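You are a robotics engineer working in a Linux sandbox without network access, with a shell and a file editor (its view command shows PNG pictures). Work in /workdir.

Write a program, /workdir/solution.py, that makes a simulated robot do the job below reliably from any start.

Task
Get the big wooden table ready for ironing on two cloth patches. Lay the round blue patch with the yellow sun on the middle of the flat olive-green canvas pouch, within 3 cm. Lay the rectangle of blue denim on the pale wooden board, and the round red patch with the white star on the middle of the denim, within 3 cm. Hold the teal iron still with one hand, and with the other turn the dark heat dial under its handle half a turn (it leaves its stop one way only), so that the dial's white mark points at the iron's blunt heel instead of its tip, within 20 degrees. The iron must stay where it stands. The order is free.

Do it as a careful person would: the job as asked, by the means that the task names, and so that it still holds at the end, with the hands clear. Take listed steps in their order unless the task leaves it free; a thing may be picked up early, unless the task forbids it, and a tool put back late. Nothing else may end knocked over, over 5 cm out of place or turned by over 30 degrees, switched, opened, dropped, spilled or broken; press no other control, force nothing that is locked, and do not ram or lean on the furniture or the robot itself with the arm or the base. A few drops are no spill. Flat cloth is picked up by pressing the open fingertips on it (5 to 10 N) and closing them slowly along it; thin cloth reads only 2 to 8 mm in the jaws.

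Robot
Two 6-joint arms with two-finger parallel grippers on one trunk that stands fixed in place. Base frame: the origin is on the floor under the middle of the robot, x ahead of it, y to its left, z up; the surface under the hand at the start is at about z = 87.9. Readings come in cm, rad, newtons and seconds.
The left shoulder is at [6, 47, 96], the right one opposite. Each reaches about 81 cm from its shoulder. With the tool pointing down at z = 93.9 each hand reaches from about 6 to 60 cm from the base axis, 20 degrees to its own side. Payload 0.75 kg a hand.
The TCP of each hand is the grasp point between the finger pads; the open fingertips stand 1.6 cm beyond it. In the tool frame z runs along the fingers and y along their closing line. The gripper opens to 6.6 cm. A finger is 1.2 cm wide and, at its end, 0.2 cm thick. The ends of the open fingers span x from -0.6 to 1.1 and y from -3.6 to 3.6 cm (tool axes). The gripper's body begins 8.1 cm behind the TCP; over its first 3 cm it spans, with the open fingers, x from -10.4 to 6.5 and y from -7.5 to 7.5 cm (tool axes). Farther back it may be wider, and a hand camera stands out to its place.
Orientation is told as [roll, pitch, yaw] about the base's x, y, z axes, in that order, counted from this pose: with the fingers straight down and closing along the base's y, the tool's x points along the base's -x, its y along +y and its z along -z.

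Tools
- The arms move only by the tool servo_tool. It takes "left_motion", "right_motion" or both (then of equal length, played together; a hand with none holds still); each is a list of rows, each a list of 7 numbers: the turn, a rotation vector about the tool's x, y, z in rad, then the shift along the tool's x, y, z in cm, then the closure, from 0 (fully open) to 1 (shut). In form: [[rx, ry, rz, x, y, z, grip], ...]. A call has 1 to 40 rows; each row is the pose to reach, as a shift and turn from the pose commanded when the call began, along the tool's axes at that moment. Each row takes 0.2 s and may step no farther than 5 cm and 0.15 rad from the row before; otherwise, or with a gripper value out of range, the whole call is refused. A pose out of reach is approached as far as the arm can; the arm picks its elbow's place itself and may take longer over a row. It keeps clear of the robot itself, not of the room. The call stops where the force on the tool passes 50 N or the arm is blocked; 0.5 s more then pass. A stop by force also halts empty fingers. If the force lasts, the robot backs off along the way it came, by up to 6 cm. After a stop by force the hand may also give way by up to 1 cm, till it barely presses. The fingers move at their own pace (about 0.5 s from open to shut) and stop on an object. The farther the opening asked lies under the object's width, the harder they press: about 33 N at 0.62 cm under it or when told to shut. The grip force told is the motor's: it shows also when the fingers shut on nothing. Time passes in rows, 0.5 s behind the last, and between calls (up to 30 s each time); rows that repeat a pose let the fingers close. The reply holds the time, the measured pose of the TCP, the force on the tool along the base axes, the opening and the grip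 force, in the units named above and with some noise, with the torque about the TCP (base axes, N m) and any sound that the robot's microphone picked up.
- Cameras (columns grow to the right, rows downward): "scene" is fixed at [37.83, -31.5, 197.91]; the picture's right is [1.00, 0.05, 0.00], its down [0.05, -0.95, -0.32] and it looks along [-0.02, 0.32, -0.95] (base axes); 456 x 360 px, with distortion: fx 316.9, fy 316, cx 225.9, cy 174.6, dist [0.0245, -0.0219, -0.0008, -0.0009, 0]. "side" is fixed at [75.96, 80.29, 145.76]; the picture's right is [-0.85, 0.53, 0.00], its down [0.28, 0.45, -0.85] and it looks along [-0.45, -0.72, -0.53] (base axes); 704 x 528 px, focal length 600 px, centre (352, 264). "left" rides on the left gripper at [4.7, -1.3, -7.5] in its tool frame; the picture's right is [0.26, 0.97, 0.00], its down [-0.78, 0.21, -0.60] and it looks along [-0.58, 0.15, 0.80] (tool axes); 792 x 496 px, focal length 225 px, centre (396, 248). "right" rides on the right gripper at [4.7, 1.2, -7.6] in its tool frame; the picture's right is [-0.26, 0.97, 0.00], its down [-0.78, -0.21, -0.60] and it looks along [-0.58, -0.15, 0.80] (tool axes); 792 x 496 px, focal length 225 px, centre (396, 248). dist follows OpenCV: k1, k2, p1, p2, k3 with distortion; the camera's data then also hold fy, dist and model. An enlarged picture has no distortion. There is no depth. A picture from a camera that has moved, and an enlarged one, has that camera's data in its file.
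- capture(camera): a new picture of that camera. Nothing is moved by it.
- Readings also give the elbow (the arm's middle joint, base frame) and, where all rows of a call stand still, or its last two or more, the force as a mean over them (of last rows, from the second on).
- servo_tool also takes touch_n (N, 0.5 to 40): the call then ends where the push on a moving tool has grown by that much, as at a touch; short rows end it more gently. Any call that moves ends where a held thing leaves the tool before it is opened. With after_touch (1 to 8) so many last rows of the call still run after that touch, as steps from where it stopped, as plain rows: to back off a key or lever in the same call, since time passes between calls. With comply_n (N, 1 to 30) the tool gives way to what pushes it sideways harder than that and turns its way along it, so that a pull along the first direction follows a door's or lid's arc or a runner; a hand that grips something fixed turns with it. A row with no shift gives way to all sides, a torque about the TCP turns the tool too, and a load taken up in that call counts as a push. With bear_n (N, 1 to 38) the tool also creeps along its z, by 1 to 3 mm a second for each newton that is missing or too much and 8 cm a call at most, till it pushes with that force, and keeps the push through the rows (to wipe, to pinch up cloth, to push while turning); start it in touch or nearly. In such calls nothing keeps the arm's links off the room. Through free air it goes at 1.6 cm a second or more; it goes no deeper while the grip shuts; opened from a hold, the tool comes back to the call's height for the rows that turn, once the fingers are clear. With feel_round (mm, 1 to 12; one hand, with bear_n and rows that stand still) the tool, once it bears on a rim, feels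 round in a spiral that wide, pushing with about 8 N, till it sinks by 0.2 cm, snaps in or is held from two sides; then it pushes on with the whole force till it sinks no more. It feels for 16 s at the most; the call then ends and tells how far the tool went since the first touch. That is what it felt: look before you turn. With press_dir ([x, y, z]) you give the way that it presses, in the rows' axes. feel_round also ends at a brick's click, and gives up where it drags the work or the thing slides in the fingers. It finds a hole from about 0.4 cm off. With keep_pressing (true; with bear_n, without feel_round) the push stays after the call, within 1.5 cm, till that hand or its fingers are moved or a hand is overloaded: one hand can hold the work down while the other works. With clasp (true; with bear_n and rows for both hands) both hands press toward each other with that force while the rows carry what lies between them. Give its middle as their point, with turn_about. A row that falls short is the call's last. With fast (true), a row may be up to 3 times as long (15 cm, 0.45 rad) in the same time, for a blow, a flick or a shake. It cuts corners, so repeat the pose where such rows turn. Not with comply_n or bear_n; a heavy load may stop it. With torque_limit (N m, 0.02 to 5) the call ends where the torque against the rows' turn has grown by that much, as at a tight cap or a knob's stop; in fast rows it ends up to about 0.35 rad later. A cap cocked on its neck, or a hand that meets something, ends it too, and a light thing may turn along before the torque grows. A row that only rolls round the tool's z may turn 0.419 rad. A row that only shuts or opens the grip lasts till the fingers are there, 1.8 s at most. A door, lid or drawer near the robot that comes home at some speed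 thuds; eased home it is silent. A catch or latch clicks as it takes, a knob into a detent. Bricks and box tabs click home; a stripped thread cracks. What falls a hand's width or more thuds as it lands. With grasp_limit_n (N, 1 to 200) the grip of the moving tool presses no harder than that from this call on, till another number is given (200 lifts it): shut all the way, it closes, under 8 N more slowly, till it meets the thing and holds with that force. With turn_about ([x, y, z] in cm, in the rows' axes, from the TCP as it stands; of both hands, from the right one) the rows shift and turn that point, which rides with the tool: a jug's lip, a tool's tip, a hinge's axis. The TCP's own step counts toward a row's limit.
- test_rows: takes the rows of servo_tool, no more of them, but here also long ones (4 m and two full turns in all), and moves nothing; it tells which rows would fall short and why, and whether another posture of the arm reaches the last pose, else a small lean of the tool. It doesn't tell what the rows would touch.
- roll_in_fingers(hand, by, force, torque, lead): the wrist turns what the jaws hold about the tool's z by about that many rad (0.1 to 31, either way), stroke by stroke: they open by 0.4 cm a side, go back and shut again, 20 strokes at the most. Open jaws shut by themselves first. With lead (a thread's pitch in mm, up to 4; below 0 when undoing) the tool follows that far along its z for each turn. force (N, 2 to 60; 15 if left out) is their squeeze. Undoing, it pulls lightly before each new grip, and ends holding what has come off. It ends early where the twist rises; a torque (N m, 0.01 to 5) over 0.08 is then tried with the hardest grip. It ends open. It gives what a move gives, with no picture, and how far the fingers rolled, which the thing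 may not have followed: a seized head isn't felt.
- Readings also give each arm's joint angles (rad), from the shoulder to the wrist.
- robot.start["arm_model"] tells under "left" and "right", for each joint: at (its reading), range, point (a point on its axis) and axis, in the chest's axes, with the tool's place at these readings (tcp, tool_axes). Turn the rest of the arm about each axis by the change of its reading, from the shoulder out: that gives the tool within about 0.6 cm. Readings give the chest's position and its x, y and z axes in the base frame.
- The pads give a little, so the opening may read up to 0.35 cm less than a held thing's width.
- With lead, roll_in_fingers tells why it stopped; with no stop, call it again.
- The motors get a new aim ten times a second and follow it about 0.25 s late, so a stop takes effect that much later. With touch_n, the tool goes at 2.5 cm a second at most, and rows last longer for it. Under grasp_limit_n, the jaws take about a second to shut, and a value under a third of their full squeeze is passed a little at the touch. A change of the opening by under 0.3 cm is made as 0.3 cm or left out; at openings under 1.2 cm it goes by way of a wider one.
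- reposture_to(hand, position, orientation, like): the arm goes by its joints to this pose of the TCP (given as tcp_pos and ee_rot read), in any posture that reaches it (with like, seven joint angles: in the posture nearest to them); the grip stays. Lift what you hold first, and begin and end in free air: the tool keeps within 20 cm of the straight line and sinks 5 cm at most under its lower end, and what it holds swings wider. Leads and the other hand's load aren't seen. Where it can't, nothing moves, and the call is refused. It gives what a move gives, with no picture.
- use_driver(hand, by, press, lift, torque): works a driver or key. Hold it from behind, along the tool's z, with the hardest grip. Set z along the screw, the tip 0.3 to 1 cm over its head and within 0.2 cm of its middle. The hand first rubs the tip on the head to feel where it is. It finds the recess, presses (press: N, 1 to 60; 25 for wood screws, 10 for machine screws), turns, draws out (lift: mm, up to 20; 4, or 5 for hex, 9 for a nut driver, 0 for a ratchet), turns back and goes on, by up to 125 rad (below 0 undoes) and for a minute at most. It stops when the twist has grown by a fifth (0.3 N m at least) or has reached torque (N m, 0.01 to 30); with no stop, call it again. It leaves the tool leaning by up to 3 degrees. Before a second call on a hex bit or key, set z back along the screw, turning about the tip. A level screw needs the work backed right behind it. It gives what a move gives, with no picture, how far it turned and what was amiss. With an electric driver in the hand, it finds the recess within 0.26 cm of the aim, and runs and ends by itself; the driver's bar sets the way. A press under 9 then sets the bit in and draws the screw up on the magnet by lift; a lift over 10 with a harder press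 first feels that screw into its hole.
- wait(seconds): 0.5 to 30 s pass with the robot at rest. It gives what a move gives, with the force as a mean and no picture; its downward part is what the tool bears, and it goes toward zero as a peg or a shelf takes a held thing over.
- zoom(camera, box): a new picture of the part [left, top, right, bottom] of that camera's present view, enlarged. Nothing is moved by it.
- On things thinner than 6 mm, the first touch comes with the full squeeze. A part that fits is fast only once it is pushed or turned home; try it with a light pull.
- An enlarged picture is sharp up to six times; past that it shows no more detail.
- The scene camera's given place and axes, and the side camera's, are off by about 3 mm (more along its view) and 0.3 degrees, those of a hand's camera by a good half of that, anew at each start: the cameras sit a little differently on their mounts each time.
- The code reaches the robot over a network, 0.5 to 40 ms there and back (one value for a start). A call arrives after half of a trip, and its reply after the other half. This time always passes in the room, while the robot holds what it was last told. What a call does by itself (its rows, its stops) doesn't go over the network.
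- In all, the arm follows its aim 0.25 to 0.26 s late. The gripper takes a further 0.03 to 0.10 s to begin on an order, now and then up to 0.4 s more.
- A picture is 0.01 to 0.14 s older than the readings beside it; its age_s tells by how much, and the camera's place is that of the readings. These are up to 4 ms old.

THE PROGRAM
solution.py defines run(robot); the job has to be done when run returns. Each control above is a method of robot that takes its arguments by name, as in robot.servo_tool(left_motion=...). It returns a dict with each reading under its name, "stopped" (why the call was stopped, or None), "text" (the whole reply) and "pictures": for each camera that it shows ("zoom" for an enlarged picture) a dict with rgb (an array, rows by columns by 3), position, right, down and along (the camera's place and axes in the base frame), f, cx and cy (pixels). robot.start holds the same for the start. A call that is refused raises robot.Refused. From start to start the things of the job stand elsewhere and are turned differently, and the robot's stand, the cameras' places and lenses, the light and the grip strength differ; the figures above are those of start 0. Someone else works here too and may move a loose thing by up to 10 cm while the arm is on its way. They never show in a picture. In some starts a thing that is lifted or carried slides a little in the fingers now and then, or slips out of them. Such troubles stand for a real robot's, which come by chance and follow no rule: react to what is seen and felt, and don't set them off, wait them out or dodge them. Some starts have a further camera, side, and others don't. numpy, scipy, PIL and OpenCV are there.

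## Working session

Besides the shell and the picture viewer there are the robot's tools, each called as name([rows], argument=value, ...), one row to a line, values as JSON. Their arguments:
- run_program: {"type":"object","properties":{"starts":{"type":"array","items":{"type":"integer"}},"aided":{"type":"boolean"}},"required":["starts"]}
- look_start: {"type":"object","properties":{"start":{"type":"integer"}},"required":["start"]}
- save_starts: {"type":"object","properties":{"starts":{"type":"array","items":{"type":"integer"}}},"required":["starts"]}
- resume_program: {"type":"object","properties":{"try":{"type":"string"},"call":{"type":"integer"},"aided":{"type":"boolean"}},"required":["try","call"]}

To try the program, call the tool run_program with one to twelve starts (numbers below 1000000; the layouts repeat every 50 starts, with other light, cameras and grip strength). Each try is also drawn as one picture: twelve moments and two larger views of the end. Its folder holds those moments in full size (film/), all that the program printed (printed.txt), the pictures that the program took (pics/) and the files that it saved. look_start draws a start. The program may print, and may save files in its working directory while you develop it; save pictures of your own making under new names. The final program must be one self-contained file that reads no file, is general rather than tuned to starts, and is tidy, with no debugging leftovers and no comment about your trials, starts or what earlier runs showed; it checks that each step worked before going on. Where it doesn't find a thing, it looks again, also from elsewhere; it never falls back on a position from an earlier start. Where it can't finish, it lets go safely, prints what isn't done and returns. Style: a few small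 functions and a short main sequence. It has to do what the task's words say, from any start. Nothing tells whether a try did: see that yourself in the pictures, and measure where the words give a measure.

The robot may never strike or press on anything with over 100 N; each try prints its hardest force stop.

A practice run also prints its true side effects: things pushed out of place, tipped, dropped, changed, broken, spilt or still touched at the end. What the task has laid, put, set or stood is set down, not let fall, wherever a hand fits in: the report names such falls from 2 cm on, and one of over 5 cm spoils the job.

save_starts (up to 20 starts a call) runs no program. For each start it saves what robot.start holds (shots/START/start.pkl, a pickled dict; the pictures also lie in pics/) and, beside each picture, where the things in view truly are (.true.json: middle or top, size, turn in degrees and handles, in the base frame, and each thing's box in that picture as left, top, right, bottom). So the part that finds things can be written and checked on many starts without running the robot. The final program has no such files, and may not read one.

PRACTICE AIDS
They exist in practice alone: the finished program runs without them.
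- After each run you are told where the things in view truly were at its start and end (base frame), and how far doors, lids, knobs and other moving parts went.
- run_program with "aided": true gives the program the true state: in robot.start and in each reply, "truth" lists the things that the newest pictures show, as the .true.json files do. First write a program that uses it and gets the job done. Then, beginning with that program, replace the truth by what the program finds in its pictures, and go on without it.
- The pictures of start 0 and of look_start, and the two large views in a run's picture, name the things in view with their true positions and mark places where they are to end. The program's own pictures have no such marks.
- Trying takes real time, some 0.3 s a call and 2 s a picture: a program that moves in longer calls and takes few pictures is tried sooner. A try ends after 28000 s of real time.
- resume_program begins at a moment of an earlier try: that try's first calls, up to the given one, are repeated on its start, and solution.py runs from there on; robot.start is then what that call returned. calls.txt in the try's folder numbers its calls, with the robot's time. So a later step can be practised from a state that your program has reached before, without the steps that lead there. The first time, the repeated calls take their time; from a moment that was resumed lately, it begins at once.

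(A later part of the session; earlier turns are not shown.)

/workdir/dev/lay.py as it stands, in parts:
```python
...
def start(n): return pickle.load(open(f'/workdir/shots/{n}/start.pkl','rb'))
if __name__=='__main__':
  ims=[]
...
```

View /workdir/dev/g0.png

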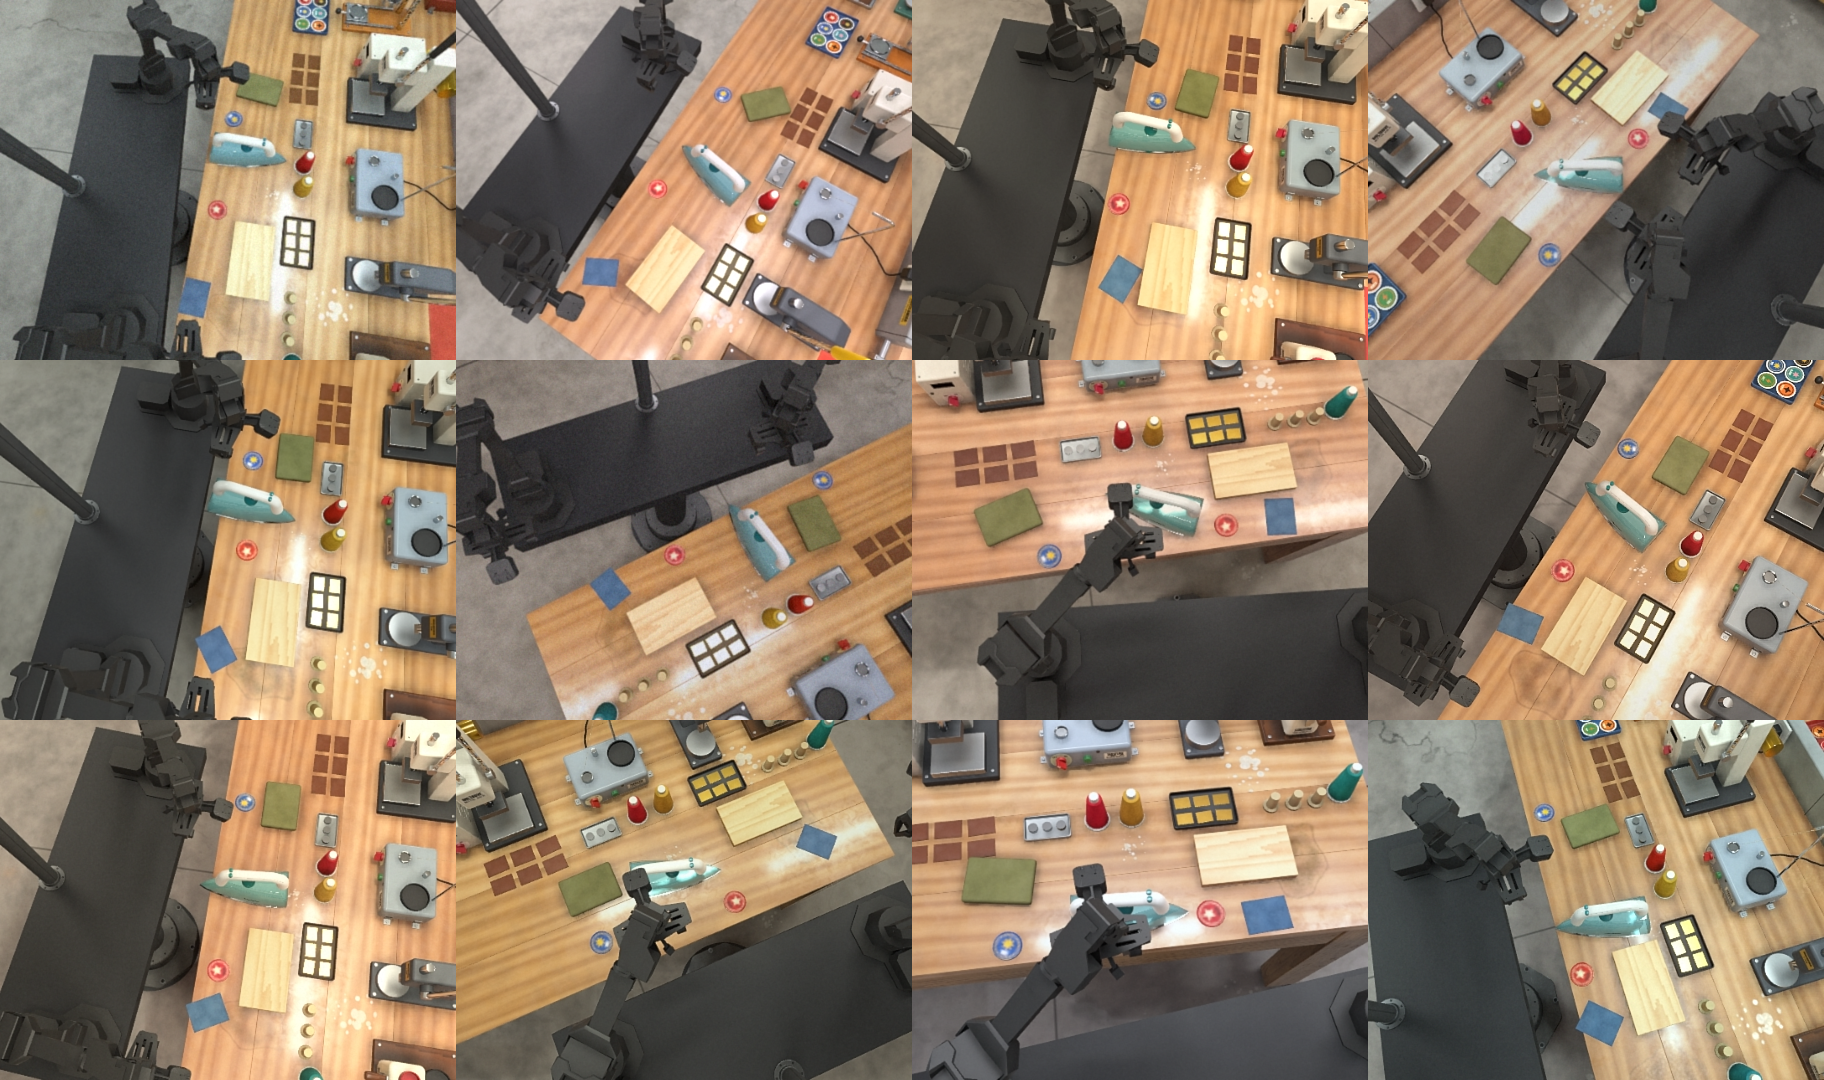

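View /workdir/dev/g1.png

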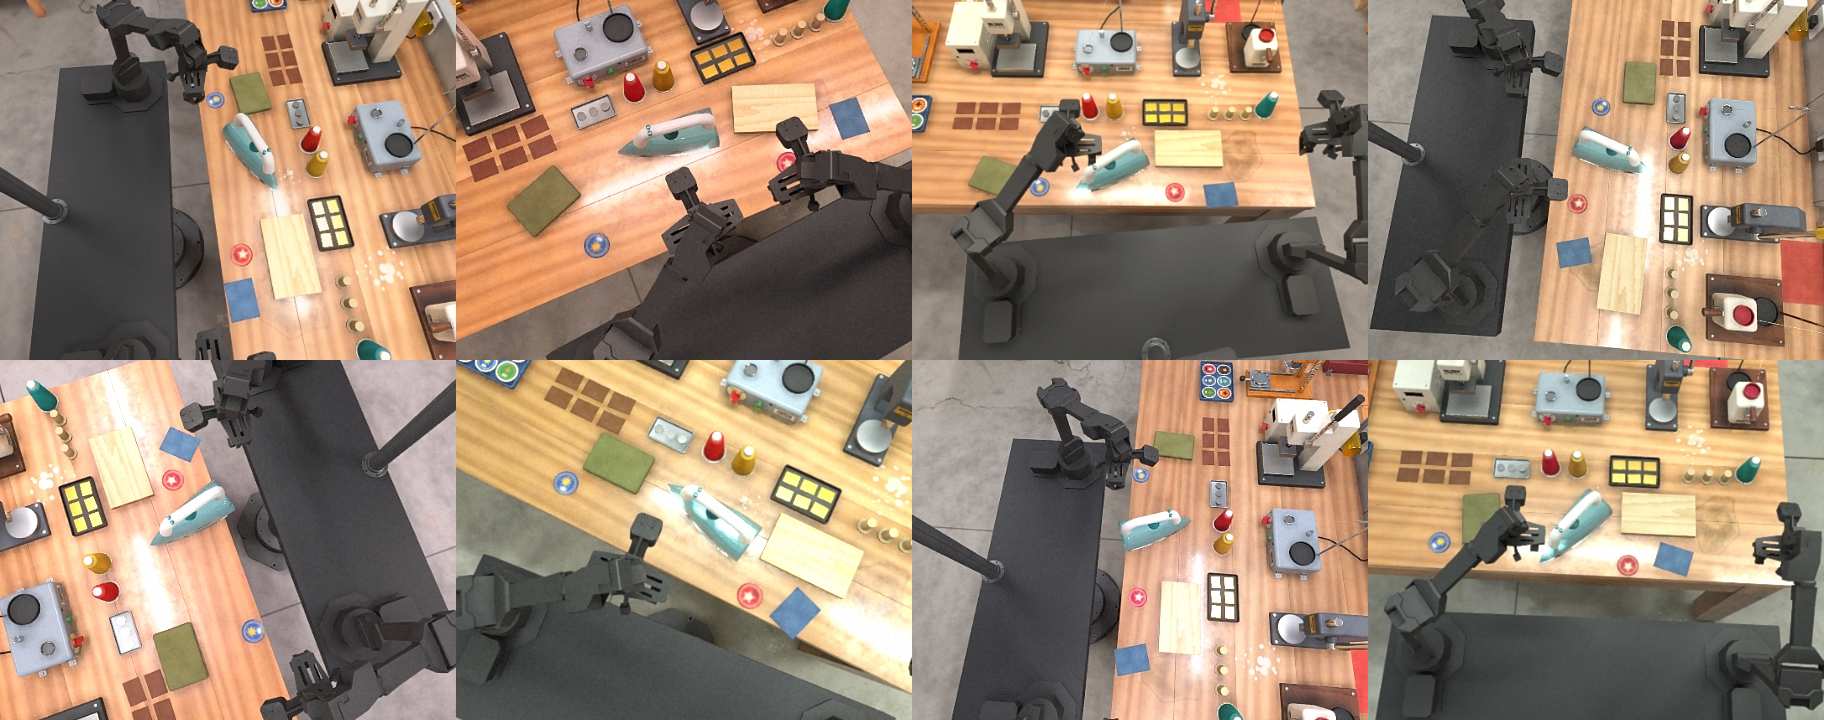

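```bash
cd /workdir; cat > solution.py <<'E'
import numpy as np
def proj(p,P):
    d=np.array(P)-p['position']; z=d@p['along']
    return np.array([p['cx']+p['f']*(d@p['right'])/z,p['cy']+p['f']*(d@p['down'])/z]),z
def run(robot):
    T={t['name']:t for t in robot.start['truth']} if isinstance(robot.start['truth'],list) else None
    print(robot.start['truth'])
    print([a for a in dir(robot) if not a.startswith('_')])
    for cam in ('side','scene'):
        if cam not in robot.start['pictures']: continue
        p=robot.start['pictures'][cam]
        for name,r in (('iron',17),('iron heat dial',6)):
            c,z=proj(p,T[name]['centre']); h=r*p['f']/z
            o=robot.zoom(camera=cam,box=[int(c[0]-h),int(c[1]-h),int(c[0]+h),int(c[1]+h)])
            print(o['text'],{k:(v.shape if k=='rgb' else v) for k,v in o['pictures']['zoom'].items()})
    o=robot.capture(camera='left'); print(o.keys(),o['text'])
    o=robot.servo_tool(left_motion=[[0,0,0,0,0,-1,0]]); print(o.keys(),o['text'],o['pictures'].keys())
    o=robot.test_rows(left_motion=[[0,0,0,0,0,-1,0],[0,1.5,0,-50,0,-1,0]]); print(o.keys(),o['text'])
E
```

```text
(no output)
```

run_program(starts=[0,1], aided=true)

```text
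start 0: the program ran to its end; ended at 1 s after 7 calls; force stops 0; side effects: none; picture: runs/003_start0/film.png
truly, at the start (base frame, cm): iron-on patch middle [38.1, 28.9, 88.1], turned -131.0 degrees; stiff canvas pouch middle [48.2, 42.4, 88.9], turned -15.0 degrees; stiffened denim cuff middle [27.9, -36.7, 88.1], turned 171.0 degrees; sanded sign board middle [45.9, -24.2, 88.9], turned -96.0 degrees; sew-on patch middle [33.8, -7.6, 88.1], turned 72.0 degrees; iron middle [44.6, 13.6, 95.5], turned 172.0 degrees; iron heat dial middle [43.1, 13.8, 95.8], turned to 0.0 degrees (shut 0.0, open 270.0); yarn core middle [57.6, -47.5, 90.4], turned -96.0 degrees; thread cone middle [58.9, -54.7, 93.7], turned -146.0 degrees; yarn core middle [58.2, -41.5, 90.4], turned -96.0 degrees; yarn core middle [58.8, -35.6, 90.4], turned -96.0 degrees; thread cone middle [64.5, 10.1, 93.7], turned 108.0 degrees
truly, at the end (base frame, cm): iron-on patch middle [38.1, 28.9, 88.1], turned -131.0 degrees; stiff canvas pouch middle [48.2, 42.4, 88.9], turned -15.0 degrees; stiffened denim cuff middle [27.9, -36.7, 88.1], turned 171.0 degrees; sanded sign board middle [45.9, -24.2, 88.9], turned -96.0 degrees; sew-on patch middle [33.8, -7.6, 88.1], turned 72.0 degrees; iron middle [44.6, 13.6, 95.5], turned 172.0 degrees; iron heat dial middle [43.1, 13.8, 95.8], turned to 0.0 degrees (shut 0.0, open 270.0); yarn core middle [57.6, -47.5, 90.4], turned -96.0 degrees; thread cone middle [58.9, -54.7, 93.7], turned -146.0 degrees; yarn core middle [58.2, -41.5, 90.4], turned -96.0 degrees; yarn core middle [58.8, -35.6, 90.4], turned -96.0 degrees; thread cone middle [64.5, 10.1, 93.7], turned 108.0 degrees
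truly, parts that move: iron heat dial turns from 0 (shut) to 270 (open) degrees: 0 at the start, 0 to 0 on the way, 0 at the end
'cx': 487.4, 'cy': 208.9, 'age_s': 0.092, 'rgb': (528, 704, 3)}
6.52 times; it has an f, cx and cy of its own {'position': array([ 75.96,  80.29, 145.76]), 'right': array([-0.8486,  0.529 ,  0.    ]), 'down': array([ 0.2815,  0.4515, -0.8467]), 'along': array([-0.4479, -0.7185, -0.5321]), 'f': 3912.1, 'cx': 674.7, 'cy': 136.9, 'age_s': 0.069, 'rgb': (528, 704, 3)}
3.70 times; it has an f, cx and cy of its own {'position': array([ 37.83, -31.5 , 197.91]), 'right': array([0.9988, 0.0488, 0.    ]), 'down': array([ 0.0462, -0.9464, -0.3195]), 'along': array([-0.0156,  0.3192, -0.9476]), 'f': 1173.2, 'cx': 135.1, 'cy': 283.7, 'age_s': 0.087, 'rgb': (360, 456, 3)}
10.26 times; it has an f, cx and cy of its own {'position': array([ 37.83, -31.5 , 197.91]), 'right': array([0.9988, 0.0488, 0.    ]), 'down': array([ 0.0462, -0.9464, -0.3195]), 'along': array([-0.0156,  0.3192, -0.9476]), 'f': 3250.9, 'cx': 11.6, 'cy': 478.9, 'age_s': 0.074, 'rgb': (360, 456, 3)}
dict_keys(['stopped', 'text', 'taken', 'truth', 'pictures']) taken
dict_keys(['stopped', 'text', 'time_s', 'left_tcp_pos', 'left_ee_rot', 'left_contact_force', 'left_moment', 'left_finger_gap', 'left_gripper_force', 'left_joint angles', 'left_elbow', 'right_tcp_pos', 'right_ee_rot', 'right_contact_force', 'right_moment', 'right_finger_gap', 'right_gripper_force', 'right_joint angles', 'right_elbow', "left joints allow a turn about the tool's z of", 'chest position', 'chest axes', 'truth', 'pictures']) time_s: 0.8
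left_tcp_pos: [29.92, 18.92, 119.67]
left_ee_rot: [0.002, 0.002, 0.002]
left_contact_force: [-12.1, 14.8, -18.6]
left_moment: [-0.27, -0.28, 0.01]
left_finger_gap: 6.6
left_gripper_force: 0.1
left_joint angles: [0.864, 0.173, 0.0, 0.869, 0.002, 2.103, 0.866]
left_elbow: [13.2, 38.59, 124.51]
right_tcp_pos: [30.04, -47.06, 115.77]
right_ee_rot: [-0.002, 0.007, -0.002]
right_contact_force: [-0.4, 0.3, -1.2]
right_moment: [-0.01, -0.23, 0.0]
right_finger_gap: 6.6
right_gripper_force: 0.1
right_joint angles: [0.0, -0.335, 0.0, 1.585, -0.003, 1.901, 0.0]
right_elbow: [1.7, -47.0, 126.28]
left joints allow a turn about the tool's z of: [3.84, -2.094]
chest position: [0.0, -0.0, 96.0]
chest axes: [[1.0, 0.0, 0.0], [0.0, 1.0, 0.0], [0.0, 0.0, 1.0]] dict_keys([])
dict_keys(['stopped', 'text', 'left hand would fall short', 'truth', 'pictures']) left hand would fall short: row 2 (row 2: joint 5 at its end (1 is at the shoulder); short by 49.0 cm and 1.466 rad; no clear posture reaches the last pose from here)

start 1: the program ran to its end; ended at 1 s after 7 calls; force stops 0; side effects: none; picture: runs/003_start1/film.png
truly, at the start (base frame, cm): iron-on patch middle [38.5, 37.0, 88.7], turned 4.0 degrees; stiff canvas pouch middle [55.0, 40.5, 89.5], turned 42.0 degrees; stiffened denim cuff middle [32.6, -41.9, 88.7], turned 114.0 degrees; sanded sign board middle [50.7, -30.7, 89.5], turned 81.0 degrees; sew-on patch middle [34.9, -8.7, 88.7], turned -23.0 degrees; iron middle [48.3, 6.0, 96.1], turned -15.0 degrees; iron heat dial middle [49.7, 5.7, 96.4], turned to 0.0 degrees (shut 0.0, open 270.0); yarn core middle [66.9, -47.0, 91.0], turned -93.0 degrees; yarn core middle [66.5, -53.0, 91.0], turned -93.0 degrees
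truly, at the end (base frame, cm): iron-on patch middle [38.5, 37.0, 88.7], turned 4.0 degrees; stiff canvas pouch middle [55.0, 40.5, 89.5], turned 42.0 degrees; stiffened denim cuff middle [32.6, -41.9, 88.7], turned 114.0 degrees; sanded sign board middle [50.7, -30.7, 89.5], turned 81.0 degrees; sew-on patch middle [34.9, -8.7, 88.7], turned -23.0 degrees; iron middle [48.3, 6.0, 96.1], turned -15.0 degrees; iron heat dial middle [49.7, 5.7, 96.4], turned to 0.0 degrees (shut 0.0, open 270.0); yarn core middle [66.9, -47.0, 91.0], turned -93.0 degrees; yarn core middle [66.5, -53.0, 91.0], turned -93.0 degrees
truly, parts that move: iron heat dial turns from 0 (shut) to 270 (open) degrees: 0 at the start, 0 to 0 on the way, 0 at the end
 'cx': 474.2, 'cy': 216.0, 'age_s': 0.038, 'rgb': (528, 704, 3)}
6.14 times; it has an f, cx and cy of its own {'position': array([102.75,  67.87, 140.32]), 'right': array([-0.685 ,  0.7286,  0.    ]), 'down': array([ 0.3236,  0.3042, -0.8959]), 'along': array([-0.6527, -0.6137, -0.4442]), 'f': 4072.2, 'cx': 751.1, 'cy': 122.8, 'age_s': 0.044, 'rgb': (528, 704, 3)}
3.59 times; it has an f, cx and cy of its own {'position': array([ 57.63, -32.4 , 198.02]), 'right': array([0.8837, 0.468 , 0.    ]), 'down': array([ 0.4435, -0.8376, -0.3189]), 'along': array([-0.1492,  0.2818, -0.9478]), 'f': 1152.7, 'cx': 127.1, 'cy': 221.3, 'age_s': 0.024, 'rgb': (360, 456, 3)}
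9.95 times; it has an f, cx and cy of its own {'position': array([ 57.63, -32.4 , 198.02]), 'right': array([0.8837, 0.468 , 0.    ]), 'down': array([ 0.4435, -0.8376, -0.3189]), 'along': array([-0.1492,  0.2818, -0.9478]), 'f': 3193.8, 'cx': -86.4, 'cy': 275.5, 'age_s': 0.031, 'rgb': (360, 456, 3)}
dict_keys(['stopped', 'text', 'taken', 'truth', 'pictures']) taken
dict_keys(['stopped', 'text', 'time_s', 'left_tcp_pos', 'left_ee_rot', 'left_contact_force', 'left_moment', 'left_finger_gap', 'left_gripper_force', 'left_joint angles', 'left_elbow', 'right_tcp_pos', 'right_ee_rot', 'right_contact_force', 'right_moment', 'right_finger_gap', 'right_gripper_force', 'right_joint angles', 'right_elbow', "left joints allow a turn about the tool's z of", 'chest position', 'chest axes', 'truth', 'pictures']) time_s: 1.0
left_tcp_pos: [25.39, 14.13, 120.42]
left_ee_rot: [0.004, 0.002, 0.0]
left_contact_force: [-10.1, 17.5, -20.5]
left_moment: [-0.31, -0.24, 0.06]
left_finger_gap: 6.6
left_gripper_force: 0.1
left_joint angles: [1.037, 0.26, 0.0, 0.71, 0.0, 2.175, 1.037]
left_elbow: [12.9, 35.39, 123.42]
right_tcp_pos: [30.01, -47.05, 115.72]
right_ee_rot: [-0.005, 0.009, -0.002]
right_contact_force: [0.4, -1.3, 0.0]
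right_moment: [0.07, 0.01, 0.04]
right_finger_gap: 6.6
right_gripper_force: 0.0
right_joint angles: [0.002, -0.337, 0.0, 1.588, -0.005, 1.899, 0.002]
right_elbow: [1.7, -47.0, 126.31]
left joints allow a turn about the tool's z of: [4.014, -1.92]
chest position: [0.01, -0.02, 95.99]
chest axes: [[1.0, 0.0, 0.0], [0.0, 1.0, 0.0], [0.0, 0.0, 1.0]] dict_keys([])
dict_keys(['stopped', 'text', 'left hand would fall short', 'truth', 'pictures']) left hand would fall short: row 1, 2 (row 1: joint 5 at its end (1 is at the shoulder); short by 0.6 cm and 0.0 rad; no clear posture reaches the last pose from here)
```

```bash
cd /workdir; ls -R runs/003_start0; cat runs/003_start0/calls.txt; grep -n "capture" runs/003_start0/printed.txt; python3 -c "
import cv2,glob,numpy as np
f=sorted(glob.glob('runs/003_start0/pics/*zoom*.png'))+sorted(glob.glob('runs/003_start1/pics/*zoom*.png'));print(f)
im=[cv2.resize(cv2.imread(x),(704,528)) for x in f]
cv2.imwrite('dev/v.png',np.vstack([np.hstack([im[0],im[1],im[2]]),np.hstack([im[4],im[5],im[6]])]))
"
```

```text
runs/003_start0:
calls.txt
film
film.png
pics
printed.txt
solution.py

runs/003_start0/film:
00_0s.png
01_0s.png
02_0s.png
03_0s.png
04_0s.png
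05_0s.png
06_1s.png
07_1s.png
08_1s.png
09_1s.png
10_1s.png
11_1s.png

runs/003_start0/pics:
000_left.json
000_left.png
000_right.json
000_right.png
000_scene.json
000_scene.png
000_side.json
000_side.png
001_zoom.json
001_zoom.png
002_zoom.json
002_zoom.png
003_zoom.json
003_zoom.png
004_zoom.json
004_zoom.png
005_left.json
005_left.png
1 0.1 s zoom
2 0.1 s zoom
3 0.1 s zoom
4 0.1 s zoom
5 0.1 s capture
6 0.8 s servo_tool
7 0.8 s test_rows
['runs/003_start0/pics/001_zoom.png', 'runs/003_start0/pics/002_zoom.png', 'runs/003_start0/pics/003_zoom.png', 'runs/003_start0/pics/004_zoom.png', 'runs/003_start1/pics/001_zoom.png', 'runs/003_start1/pics/002_zoom.png', 'runs/003_start1/pics/003_zoom.png', 'runs/003_start1/pics/004_zoom.png']
```

View /workdir/dev/v.png

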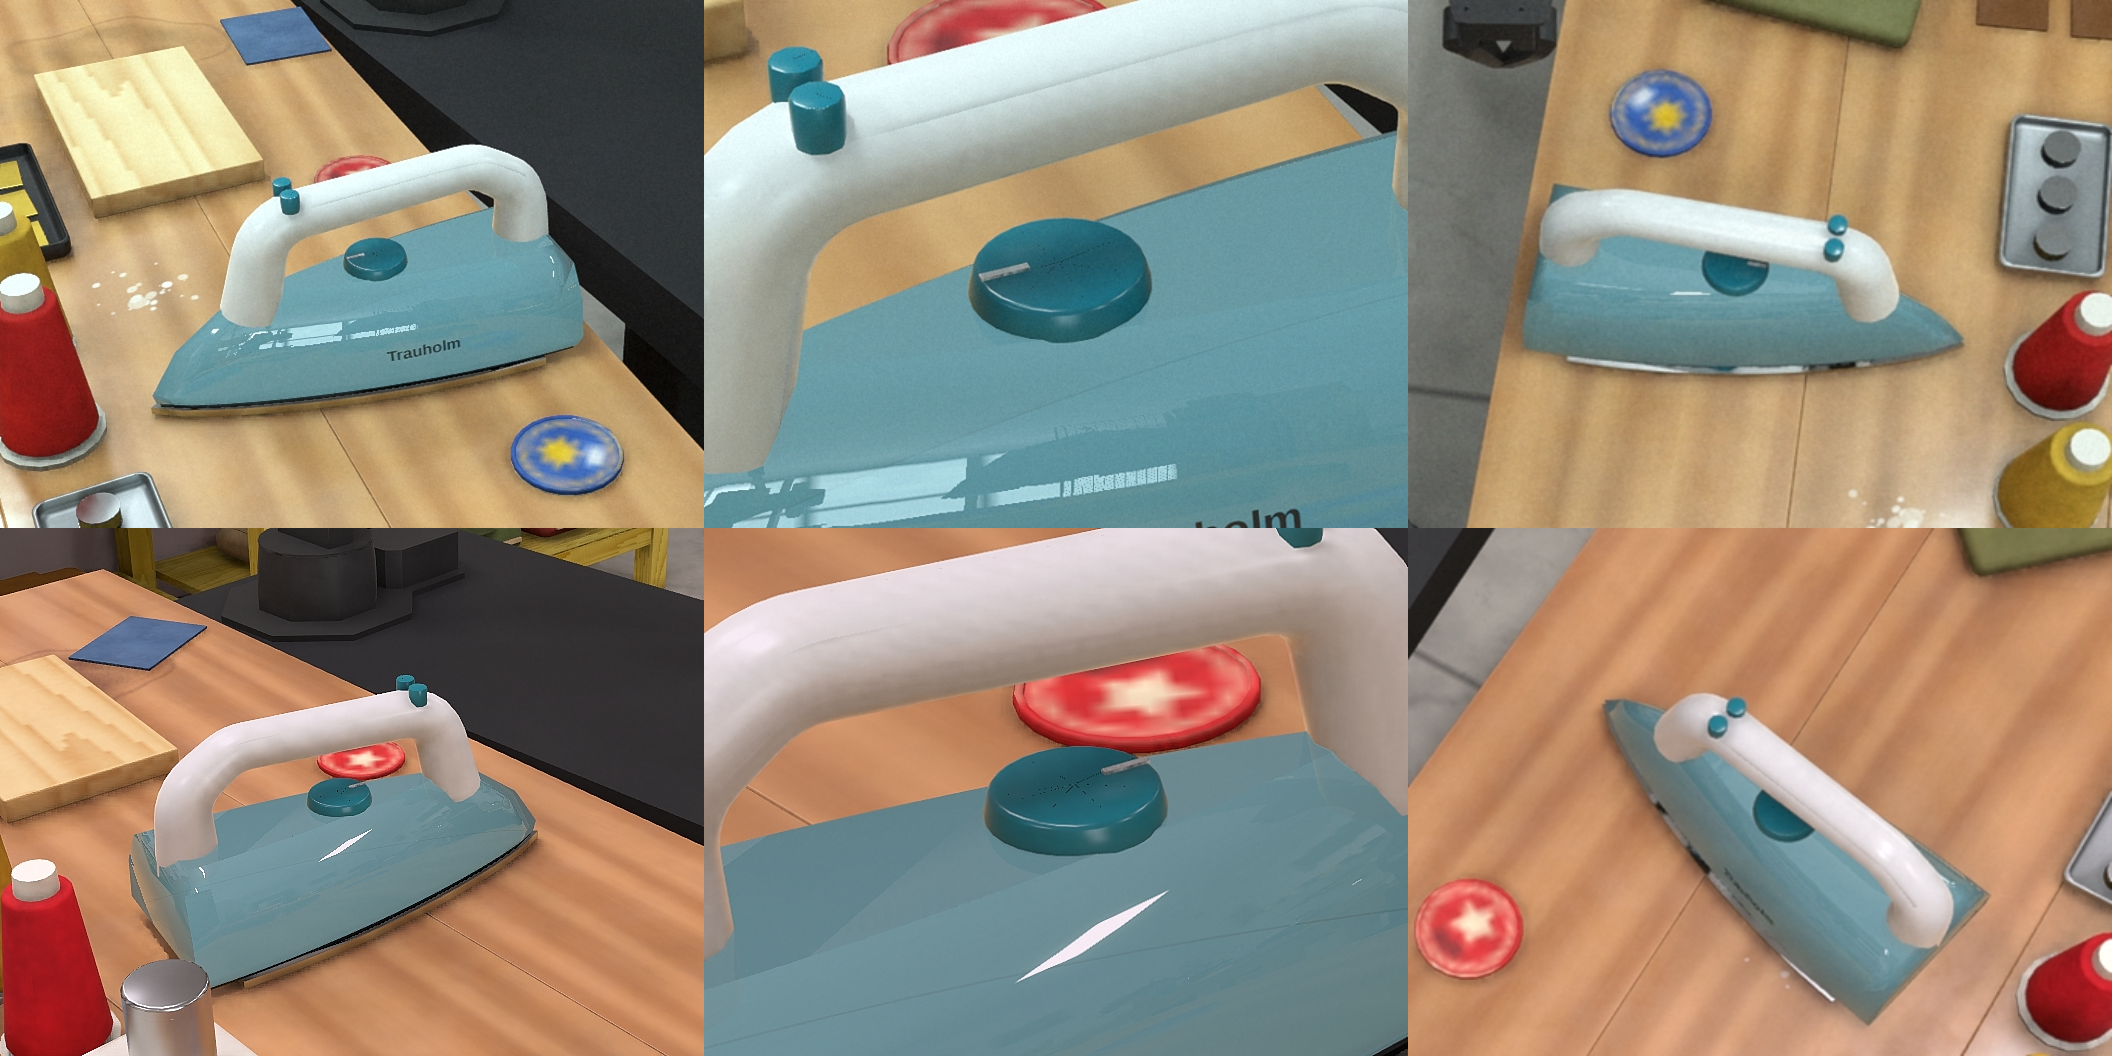

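```bash
cd /workdir; cat > dev/kin.py <<'E'
import numpy as np, cv2
from scipy.spatial.transform import Rotation as Rot
SIDE={'left':1,'right':-1}
DOWN=np.diag([-1.,1.,-1.])
UPPER,UPPER_LEAN,FORE,HAND=30.587,0.196,30.0,19.97
LOW=np.array([-3.05,-1.815,0.3,-3.05,-1.83,-3.05]); HIGH=np.array([3.05,1.2217,3.1,3.05,2.199,3.05])
def rz(a): c,s=np.cos(a),np.sin(a); return np.array([[c,-s,0],[s,c,0],[0,0,1.]])
def ry(a): c,s=np.cos(a),np.sin(a); return np.array([[c,0,s],[0,1,0],[-s,0,c]])
def shoulder(h): return np.array([6.,47.*SIDE[h],96.])
def joints(o,h):
    q=np.array(o[h+'_joint angles'])[[0,1,3,4,5,6]]
    return q*np.array([-SIDE[h],1,1,-SIDE[h],1,-SIDE[h]])
def fk(h,q):
    R1=rz(q[0]); e=shoulder(h)+R1@ry(q[1]+UPPER_LEAN)[:,2]*UPPER
    R3=R1@ry(q[1]+q[2]); w=e+R3[:,2]*FORE
    R=R3@rz(q[3])@ry(q[4])@rz(q[5])
    return w+R[:,2]*HAND,R,e,w
def ik(h,p,R):
    w=p-HAND*R[:,2]-shoulder(h); d=np.linalg.norm(w)
    c=(d*d-UPPER**2-FORE**2)/(2*UPPER*FORE)
    if abs(c)>1: return None
    b=np.arccos(c); q0=np.arctan2(w[1],w[0])
    q1=np.arctan2(np.hypot(w[0],w[1]),w[2])-np.arctan2(FORE*np.sin(b),UPPER+FORE*c)-UPPER_LEAN
    q2=b+UPPER_LEAN
    M=(rz(q0)@ry(q1+q2)).T@R
    return np.array([q0,q1,q2,np.arctan2(M[1,2],M[0,2]),np.arccos(np.clip(M[2,2],-1,1)),np.arctan2(M[2,1],-M[2,0])])
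def ok(q,m=0.03): return q is not None and np.all(q>LOW+m) and np.all(q<HIGH-m)
def pose(o,h): return np.array(o[h+'_tcp_pos']),Rot.from_euler('xyz',o[h+'_ee_rot']).as_matrix()@DOWN
def tool(yaw,lean): return rz(yaw)@ry(-lean)@DOWN
def proj(p,P):
    d=np.array(P)-p['position']; z=d@p['along']
    return np.stack([p['cx']+p['f']*(d@p['right'])/z,p['cy']+p['f']*(d@p['down'])/z],-1),z
class Bot:
    def __init__(s,robot):
        s.r=robot; s.o=robot.start; s.grip={'left':0.,'right':0.}; s.cams={}
    def pose(s,h): return pose(s.o,h)
    def send(s,h,poses,grips=None,**kw):
        p0,R0=s.pose(h)
        if grips is None: grips=[s.grip[h]]*len(poses)
        rows=[[*Rot.from_matrix(R0.T@R).as_rotvec(),*(R0.T@(p-p0)),g] for (p,R),g in zip(poses,grips)]
        s.grip[h]=grips[-1]
        s.o=s.r.servo_tool(**{h+'_motion':[[float(v) for v in r] for r in rows]},**kw); return s.o
    def line(s,h,p,R=None,grip=None,step=3.,rest=0,**kw):
        p0,R0=s.pose(h); R=R0 if R is None else R; p=np.array(p,float)
        v=Rot.from_matrix(R0.T@R).as_rotvec()
        n=int(max(np.linalg.norm(p-p0)/step,np.linalg.norm(v)/0.12))+1
        if grip is not None: s.grip[h]=grip
        return s.send(h,[(p0+(p-p0)*t,R0@Rot.from_rotvec(v*t).as_matrix()) for t in list(np.arange(1,n+1)/n)+[1]*rest],**kw)
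    def swing(s,h,p,R,grip=None):
        q0=joints(s.o,h); q1=ik(h,np.array(p,float),R)
        n=int(np.abs(q1-q0).sum()/0.13)+2
        if grip is not None: s.grip[h]=grip
        P=[fk(h,q0+(q1-q0)*t)[:2] for t in np.arange(1,n+1)/n]
        for i in range(0,n,20): s.send(h,P[i:i+20])
        return s.o
    def log(s,h,tag):
        o=s.o; print(tag,o['time_s'],o[h+'_tcp_pos'],o[h+'_ee_rot'],'F',o[h+'_contact_force'],'M',o[h+'_moment'],'gap',o[h+'_finger_gap'],o[h+'_gripper_force'],o['stopped'],{k:v for k,v in o.items() if not k.startswith(('left','right','chest','time','text','stopped','truth','pictures'))})
    def zoom(s,cam,P,r):
        if cam not in s.cams or cam in SIDE: s.cams[cam]=s.r.capture(camera=cam)['pictures'][cam]
        p=s.cams[cam]; c,z=proj(p,P); k=r*p['f']/z
        return s.r.zoom(camera=cam,box=[int(c[0]-k),int(c[1]-k),int(c[0]+k),int(c[1]+k)])
    def truth(s): 
        o=s.r.capture(camera='scene'); s.cams['scene']=o['pictures']['scene']
        return {t['name']:t for t in o['truth']}
E
python3 -c "
import sys; sys.path.insert(0,'dev')
from kin import *; from lay import *
for n in (0,3,13):
  s=start(n)
  for h in SIDE:
    q=joints(s,h);p,R,e,w=fk(h,q);p1,R1=pose(s,h);print(np.round(p-p1,2),np.round(Rot.from_matrix(R.T@R1).as_rotvec(),3),np.round(ik(h,p1,R1)-q,3))
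"
cat > dev/e1.py <<'E'
def run(robot):
    b=Bot(robot); b.cams['side']=robot.start['pictures']['side']
    T={t['name']:t for t in robot.start['truth']}
    for h,name,goal in (('left','iron-on patch','stiff canvas pouch'),('right','stiffened denim cuff','sanded sign board')):
        c=np.array(T[name]['centre']); g=np.array(T[goal]['centre'])
        d=c-shoulder(h); R=tool(np.arctan2(d[1],d[0])*0.3,0.0)
        b.line(h,c+[0,0,22],R,grip=0.35); b.log(h,'over')
        b.line(h,c+[0,0,6],R); b.log(h,'low')
        b.line(h,c+[0,0,4],R,rest=2); b.log(h,'low2')
        robot.capture(camera=h)
        b.line(h,c+[0,0,0],R,step=0.3,touch_n=5); b.log(h,'touch'); 
        robot.capture(camera=h); b.zoom('side',c+[0,0,5],10)
        P=b.pose(h)
        b.send(h,[P]*5,bear_n=7); b.log(h,'bear')
        P=b.pose(h)
        b.send(h,[P]*12,list(np.linspace(0.35,1,10))+[1,1],bear_n=7); b.log(h,'close')
        robot.capture(camera=h); b.zoom('side',c+[0,0,2],7)
        p,_=b.pose(h)
        b.line(h,p+[0,0,5],R,step=1); b.log(h,'lift')
        o=robot.capture(camera=h); print([t for t in o['truth'] if t['name']==name]); b.zoom('side',c+[0,0,5],7)
        b.line(h,[g[0],g[1],p[2]+5],R,step=2); b.log(h,'carry')
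        robot.capture(camera=h)
        b.line(h,[g[0],g[1],p[2]+1],R,step=0.3,touch_n=4); b.log(h,'down')
        P=b.pose(h)
        b.send(h,[P]*6,list(np.linspace(1,0.4,6))); b.log(h,'open')
        b.line(h,[g[0],g[1],p[2]+10],R,step=1); b.log(h,'up')
        robot.capture(camera=h); b.zoom('side',g+[0,0,2],8)
E
cat dev/kin.py dev/e1.py > solution.py
cat > dev/sheet.py <<'E'
import cv2,glob,sys,numpy as np,os
def sheet(files,cols=4,w=480,out='/workdir/dev/v.png'):
    ims=[]
    for f in files:
        im=cv2.imread(f) if isinstance(f,str) else f
        h=int(w*0.7); s=min(w/im.shape[1],h/im.shape[0]); r=cv2.resize(im,None,fx=s,fy=s,interpolation=cv2.INTER_AREA)
        c=np.zeros((h,w,3),np.uint8); c[:r.shape[0],:r.shape[1]]=r[:h,:w]
        if isinstance(f,str): cv2.putText(c,f.split('/')[-3][-8:]+'/'+os.path.basename(f)[:-4] if f.count('/')>1 else f,(3,14),0,0.45,(255,0,255),1)
        ims.append(c)
    while len(ims)%cols: ims.append(ims[0]*0)
    cv2.imwrite(out,np.vstack([np.hstack(ims[i:i+cols]) for i in range(0,len(ims),cols)]))
if __name__=='__main__':
    sheet(sys.argv[3:],int(sys.argv[1]),int(sys.argv[2]))
E
```

```text
[ 0.01 -0.01  0.04] [-0.001  0.     0.   ] [-0.    -0.001  0.002  0.001 -0.001  0.   ]
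[0.   0.   0.01] [-0.001 -0.002  0.001] [-0.001 -0.002  0.002  0.001 -0.003  0.   ]
[-0.   -0.01 -0.08] [ 0.002 -0.003  0.   ] [-0.001 -0.002 -0.001  0.002 -0.001  0.   ]
[ 0.03 -0.04  0.05] [ 0.001 -0.    -0.   ] [ 0.001 -0.     0.002 -0.001 -0.002  0.001]
[ 0.02 -0.02  0.01] [-0.001 -0.002 -0.   ] [-0.001 -0.003  0.005  0.002 -0.002  0.   ]
[-0.01 -0.   -0.03] [-0.001 -0.002  0.001] [ 0.    -0.001  0.001 -0.001 -0.002  0.001]
```

run_program(starts=[0], aided=true)

```text
start 0: the program ran to its end; ended at 40 s after 42 calls; force stops 0; side effects: none; picture: runs/004_start0/film.png
truly, at the start (base frame, cm): iron-on patch middle [38.1, 28.9, 88.1], turned -131.0 degrees; stiff canvas pouch middle [48.2, 42.4, 88.9], turned -15.0 degrees; stiffened denim cuff middle [27.9, -36.7, 88.1], turned 171.0 degrees; sanded sign board middle [45.9, -24.2, 88.9], turned -96.0 degrees; sew-on patch middle [33.8, -7.6, 88.1], turned 72.0 degrees; iron middle [44.6, 13.6, 95.5], turned 172.0 degrees; iron heat dial middle [43.1, 13.8, 95.8], turned to 0.0 degrees (shut 0.0, open 270.0); yarn core middle [57.6, -47.5, 90.4], turned -96.0 degrees; thread cone middle [58.9, -54.7, 93.7], turned -146.0 degrees; yarn core middle [58.2, -41.5, 90.4], turned -96.0 degrees; yarn core middle [58.8, -35.6, 90.4], turned -96.0 degrees; thread cone middle [64.5, 10.1, 93.7], turned 108.0 degrees
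truly, at the end (base frame, cm): iron-on patch middle [38.2, 28.9, 88.1], turned -131.0 degrees; stiff canvas pouch middle [48.2, 42.4, 88.9], turned -15.0 degrees; stiffened denim cuff middle [27.9, -34.8, 88.1], turned 171.0 degrees; sanded sign board middle [45.9, -24.2, 88.9], turned -96.0 degrees; sew-on patch middle [33.8, -7.6, 88.1], turned 72.0 degrees; iron middle [44.6, 13.6, 95.5], turned 172.0 degrees; iron heat dial middle [43.1, 13.8, 95.8], turned to 0.0 degrees (shut 0.0, open 270.0); brass tag middle [58.7, -22.7, 88.4], turned -99.0 degrees; brass tag middle [59.2, -17.5, 88.4], turned -92.0 degrees; leather label middle [62.5, 40.5, 88.1], turned -94.0 degrees; yarn core middle [58.8, -35.6, 90.4], turned -96.0 degrees; brass tag tray middle [61.6, -17.8, 88.7], turned -96.0 degrees; leather label middle [63.4, 48.9, 88.1], turned -96.0 degrees; brass tag middle [63.5, -23.2, 88.4], turned -96.0 degrees; brass tag middle [59.8, -12.3, 88.4], turned -94.0 degrees; brass tag middle [64.0, -18.0, 88.4], turned -95.0 degrees
truly, parts that move: iron heat dial turns from 0 (shut) to 270 (open) degrees: 0 at the start, 0 to 0 on the way, 0 at the end
, 28.9, 88.1], 'size': [7.0, 7.0, 0.3], 'yaw': -131.0, 'tilt': 0, 'foot_top_z': [87.9, 88.2]}]
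carry 14.9 [48.22, 42.22, 96.15] [-0.012, -0.033, -0.156] F [-16.3, 0.3, -4.4] M [0.09, -0.38, 0.04] gap 0.0 25.2 None {}
down 16.1 [48.31, 42.26, 95.97] [-0.012, -0.03, -0.155] F [-5.3, 0.3, -4.1] M [-0.13, -0.42, 0.01] gap 0.0 25.1 stopped in row 3 (left hand): the force on the tool changed by as much as was asked; the commanded pose now lies on the row's line, as far along as the tool got {}
open 17.8 [48.29, 42.22, 96.33] [-0.014, -0.024, -0.157] F [-16.7, 2.0, -4.5] M [-0.12, -0.18, 0.01] gap 3.93 0.2 None {}
up 19.1 [48.25, 42.45, 99.38] [-0.005, 0.009, -0.15] F [-12.1, 1.8, -6.2] M [-0.14, -0.37, -0.02] gap 3.93 0.0 None {}
over 20.7 [27.99, -36.83, 110.17] [-0.005, 0.003, 0.129] F [6.7, 2.0, 6.8] M [-0.16, 0.26, 0.01] gap 4.3 0.1 None {}
low 22.4 [28.02, -36.56, 94.59] [-0.002, -0.009, 0.136] F [0.8, -0.5, 6.5] M [-0.16, 0.2, 0.02] gap 4.3 0.0 None {}
low2 23.5 [27.95, -36.6, 91.96] [-0.002, -0.009, 0.136] F [-0.3, 1.2, 6.8] M [-0.17, 0.27, 0.01] gap 4.3 0.0 None {}
touch 25.9 [27.72, -36.75, 89.87] [0.004, 0.005, 0.127] F [-4.1, -4.3, -1.6] M [0.14, -0.28, 0.03] gap 4.3 0.0 stopped in row 9 (right hand): the force on the tool changed by as much as was asked; the commanded pose now lies on the row's line, as far along as the tool got {}
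bear 27.4 [27.77, -36.74, 89.83] [0.003, 0.004, 0.124] F [-2.4, -2.1, 12.3] M [-0.21, -0.18, -0.17] gap 4.3 0.9 None {}
close 30.5 [28.02, -37.03, 89.78] [-0.002, -0.003, 0.124] F [-4.3, -7.7, 11.1] M [-0.24, 0.19, 0.07] gap 0.0 25.4 None {}
lift 32.3 [27.61, -36.83, 93.64] [-0.004, 0.028, 0.134] F [0.9, 0.8, -9.2] M [0.07, -0.31, 0.06] gap 0.0 25.2 None {}
[{'name': 'stiffened denim cuff', 'centre': [27.9, -34.8, 88.1], 'size': [8.5, 11.0, 0.3], 'yaw': 171.0, 'tilt': 0, 'foot_top_z': [87.9, 88.2]}]
carry 35.2 [45.98, -24.34, 95.73] [0.009, -0.005, 0.133] F [-13.4, -8.2, -4.5] M [0.17, -0.26, -0.02] gap 0.0 25.3 None {}
down 36.5 [46.04, -24.22, 95.47] [0.007, -0.004, 0.133] F [-6.8, -2.8, -4.9] M [0.18, -0.26, 0.01] gap 0.0 25.3 stopped in row 4 (right hand): the force on the tool changed by as much as was asked; the commanded pose now lies on the row's line, as far along as the tool got {}
open 38.4 [46.01, -24.21, 95.65] [0.005, -0.002, 0.131] F [-4.7, -3.4, -2.9] M [0.1, -0.2, 0.05] gap 3.98 0.1 None {}
up 39.9 [45.96, -24.21, 98.57] [-0.005, 0.023, 0.131] F [0.1, -1.3, -7.5] M [0.27, -0.24, 0.04] gap 3.98 0.1 None {}
```

```bash
cd /workdir; head -8 runs/004_start0/printed.txt | cut -c1-170; python3 dev/sheet.py 4 480 $(ls runs/004_start0/pics/*.png | grep -v /000)
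```

```text
over 1.8 [38.36, 28.56, 109.52] [0.002, 0.018, -0.15] F [16.2, -9.5, 8.9] M [0.24, 0.3, 0.06] gap 4.3 0.1 None {}
low 3.5 [38.06, 29.14, 95.37] [-0.012, -0.024, -0.161] F [1.5, -0.8, 7.0] M [0.09, 0.36, 0.02] gap 4.3 0.1 None {}
low2 4.8 [38.03, 28.9, 91.79] [-0.001, 0.0, -0.15] F [-3.2, 3.8, 2.2] M [-0.17, -0.14, 0.03] gap 4.3 0.1 None {}
touch 6.1 [38.03, 28.89, 91.26] [0.002, 0.011, -0.15] F [-1.7, 0.5, -3.4] M [-0.15, -0.42, -0.04] gap 4.3 0.0 stopped in row 4 (left hand): the force on the tool changed 
bear 7.7 [38.13, 28.83, 90.6] [-0.003, -0.003, -0.15] F [2.9, -0.8, 7.4] M [0.13, 0.43, 0.03] gap 4.3 0.1 None {}
close 10.8 [38.28, 28.71, 89.82] [-0.005, -0.012, -0.15] F [2.8, -3.0, 16.7] M [0.27, 0.56, 0.04] gap 0.0 24.3 None {}
lift 12.5 [37.8, 29.03, 92.67] [0.019, 0.047, -0.153] F [0.0, -0.6, -9.9] M [-0.27, -0.3, 0.08] gap 0.0 24.1 None {}
[{'name': 'iron-on patch', 'centre': [38.2, 28.9, 88.1], 'size': [7.0, 7.0, 0.3], 'yaw': -131.0, 'tilt': 0, 'foot_top_z': [87.9, 88.2]}]
```

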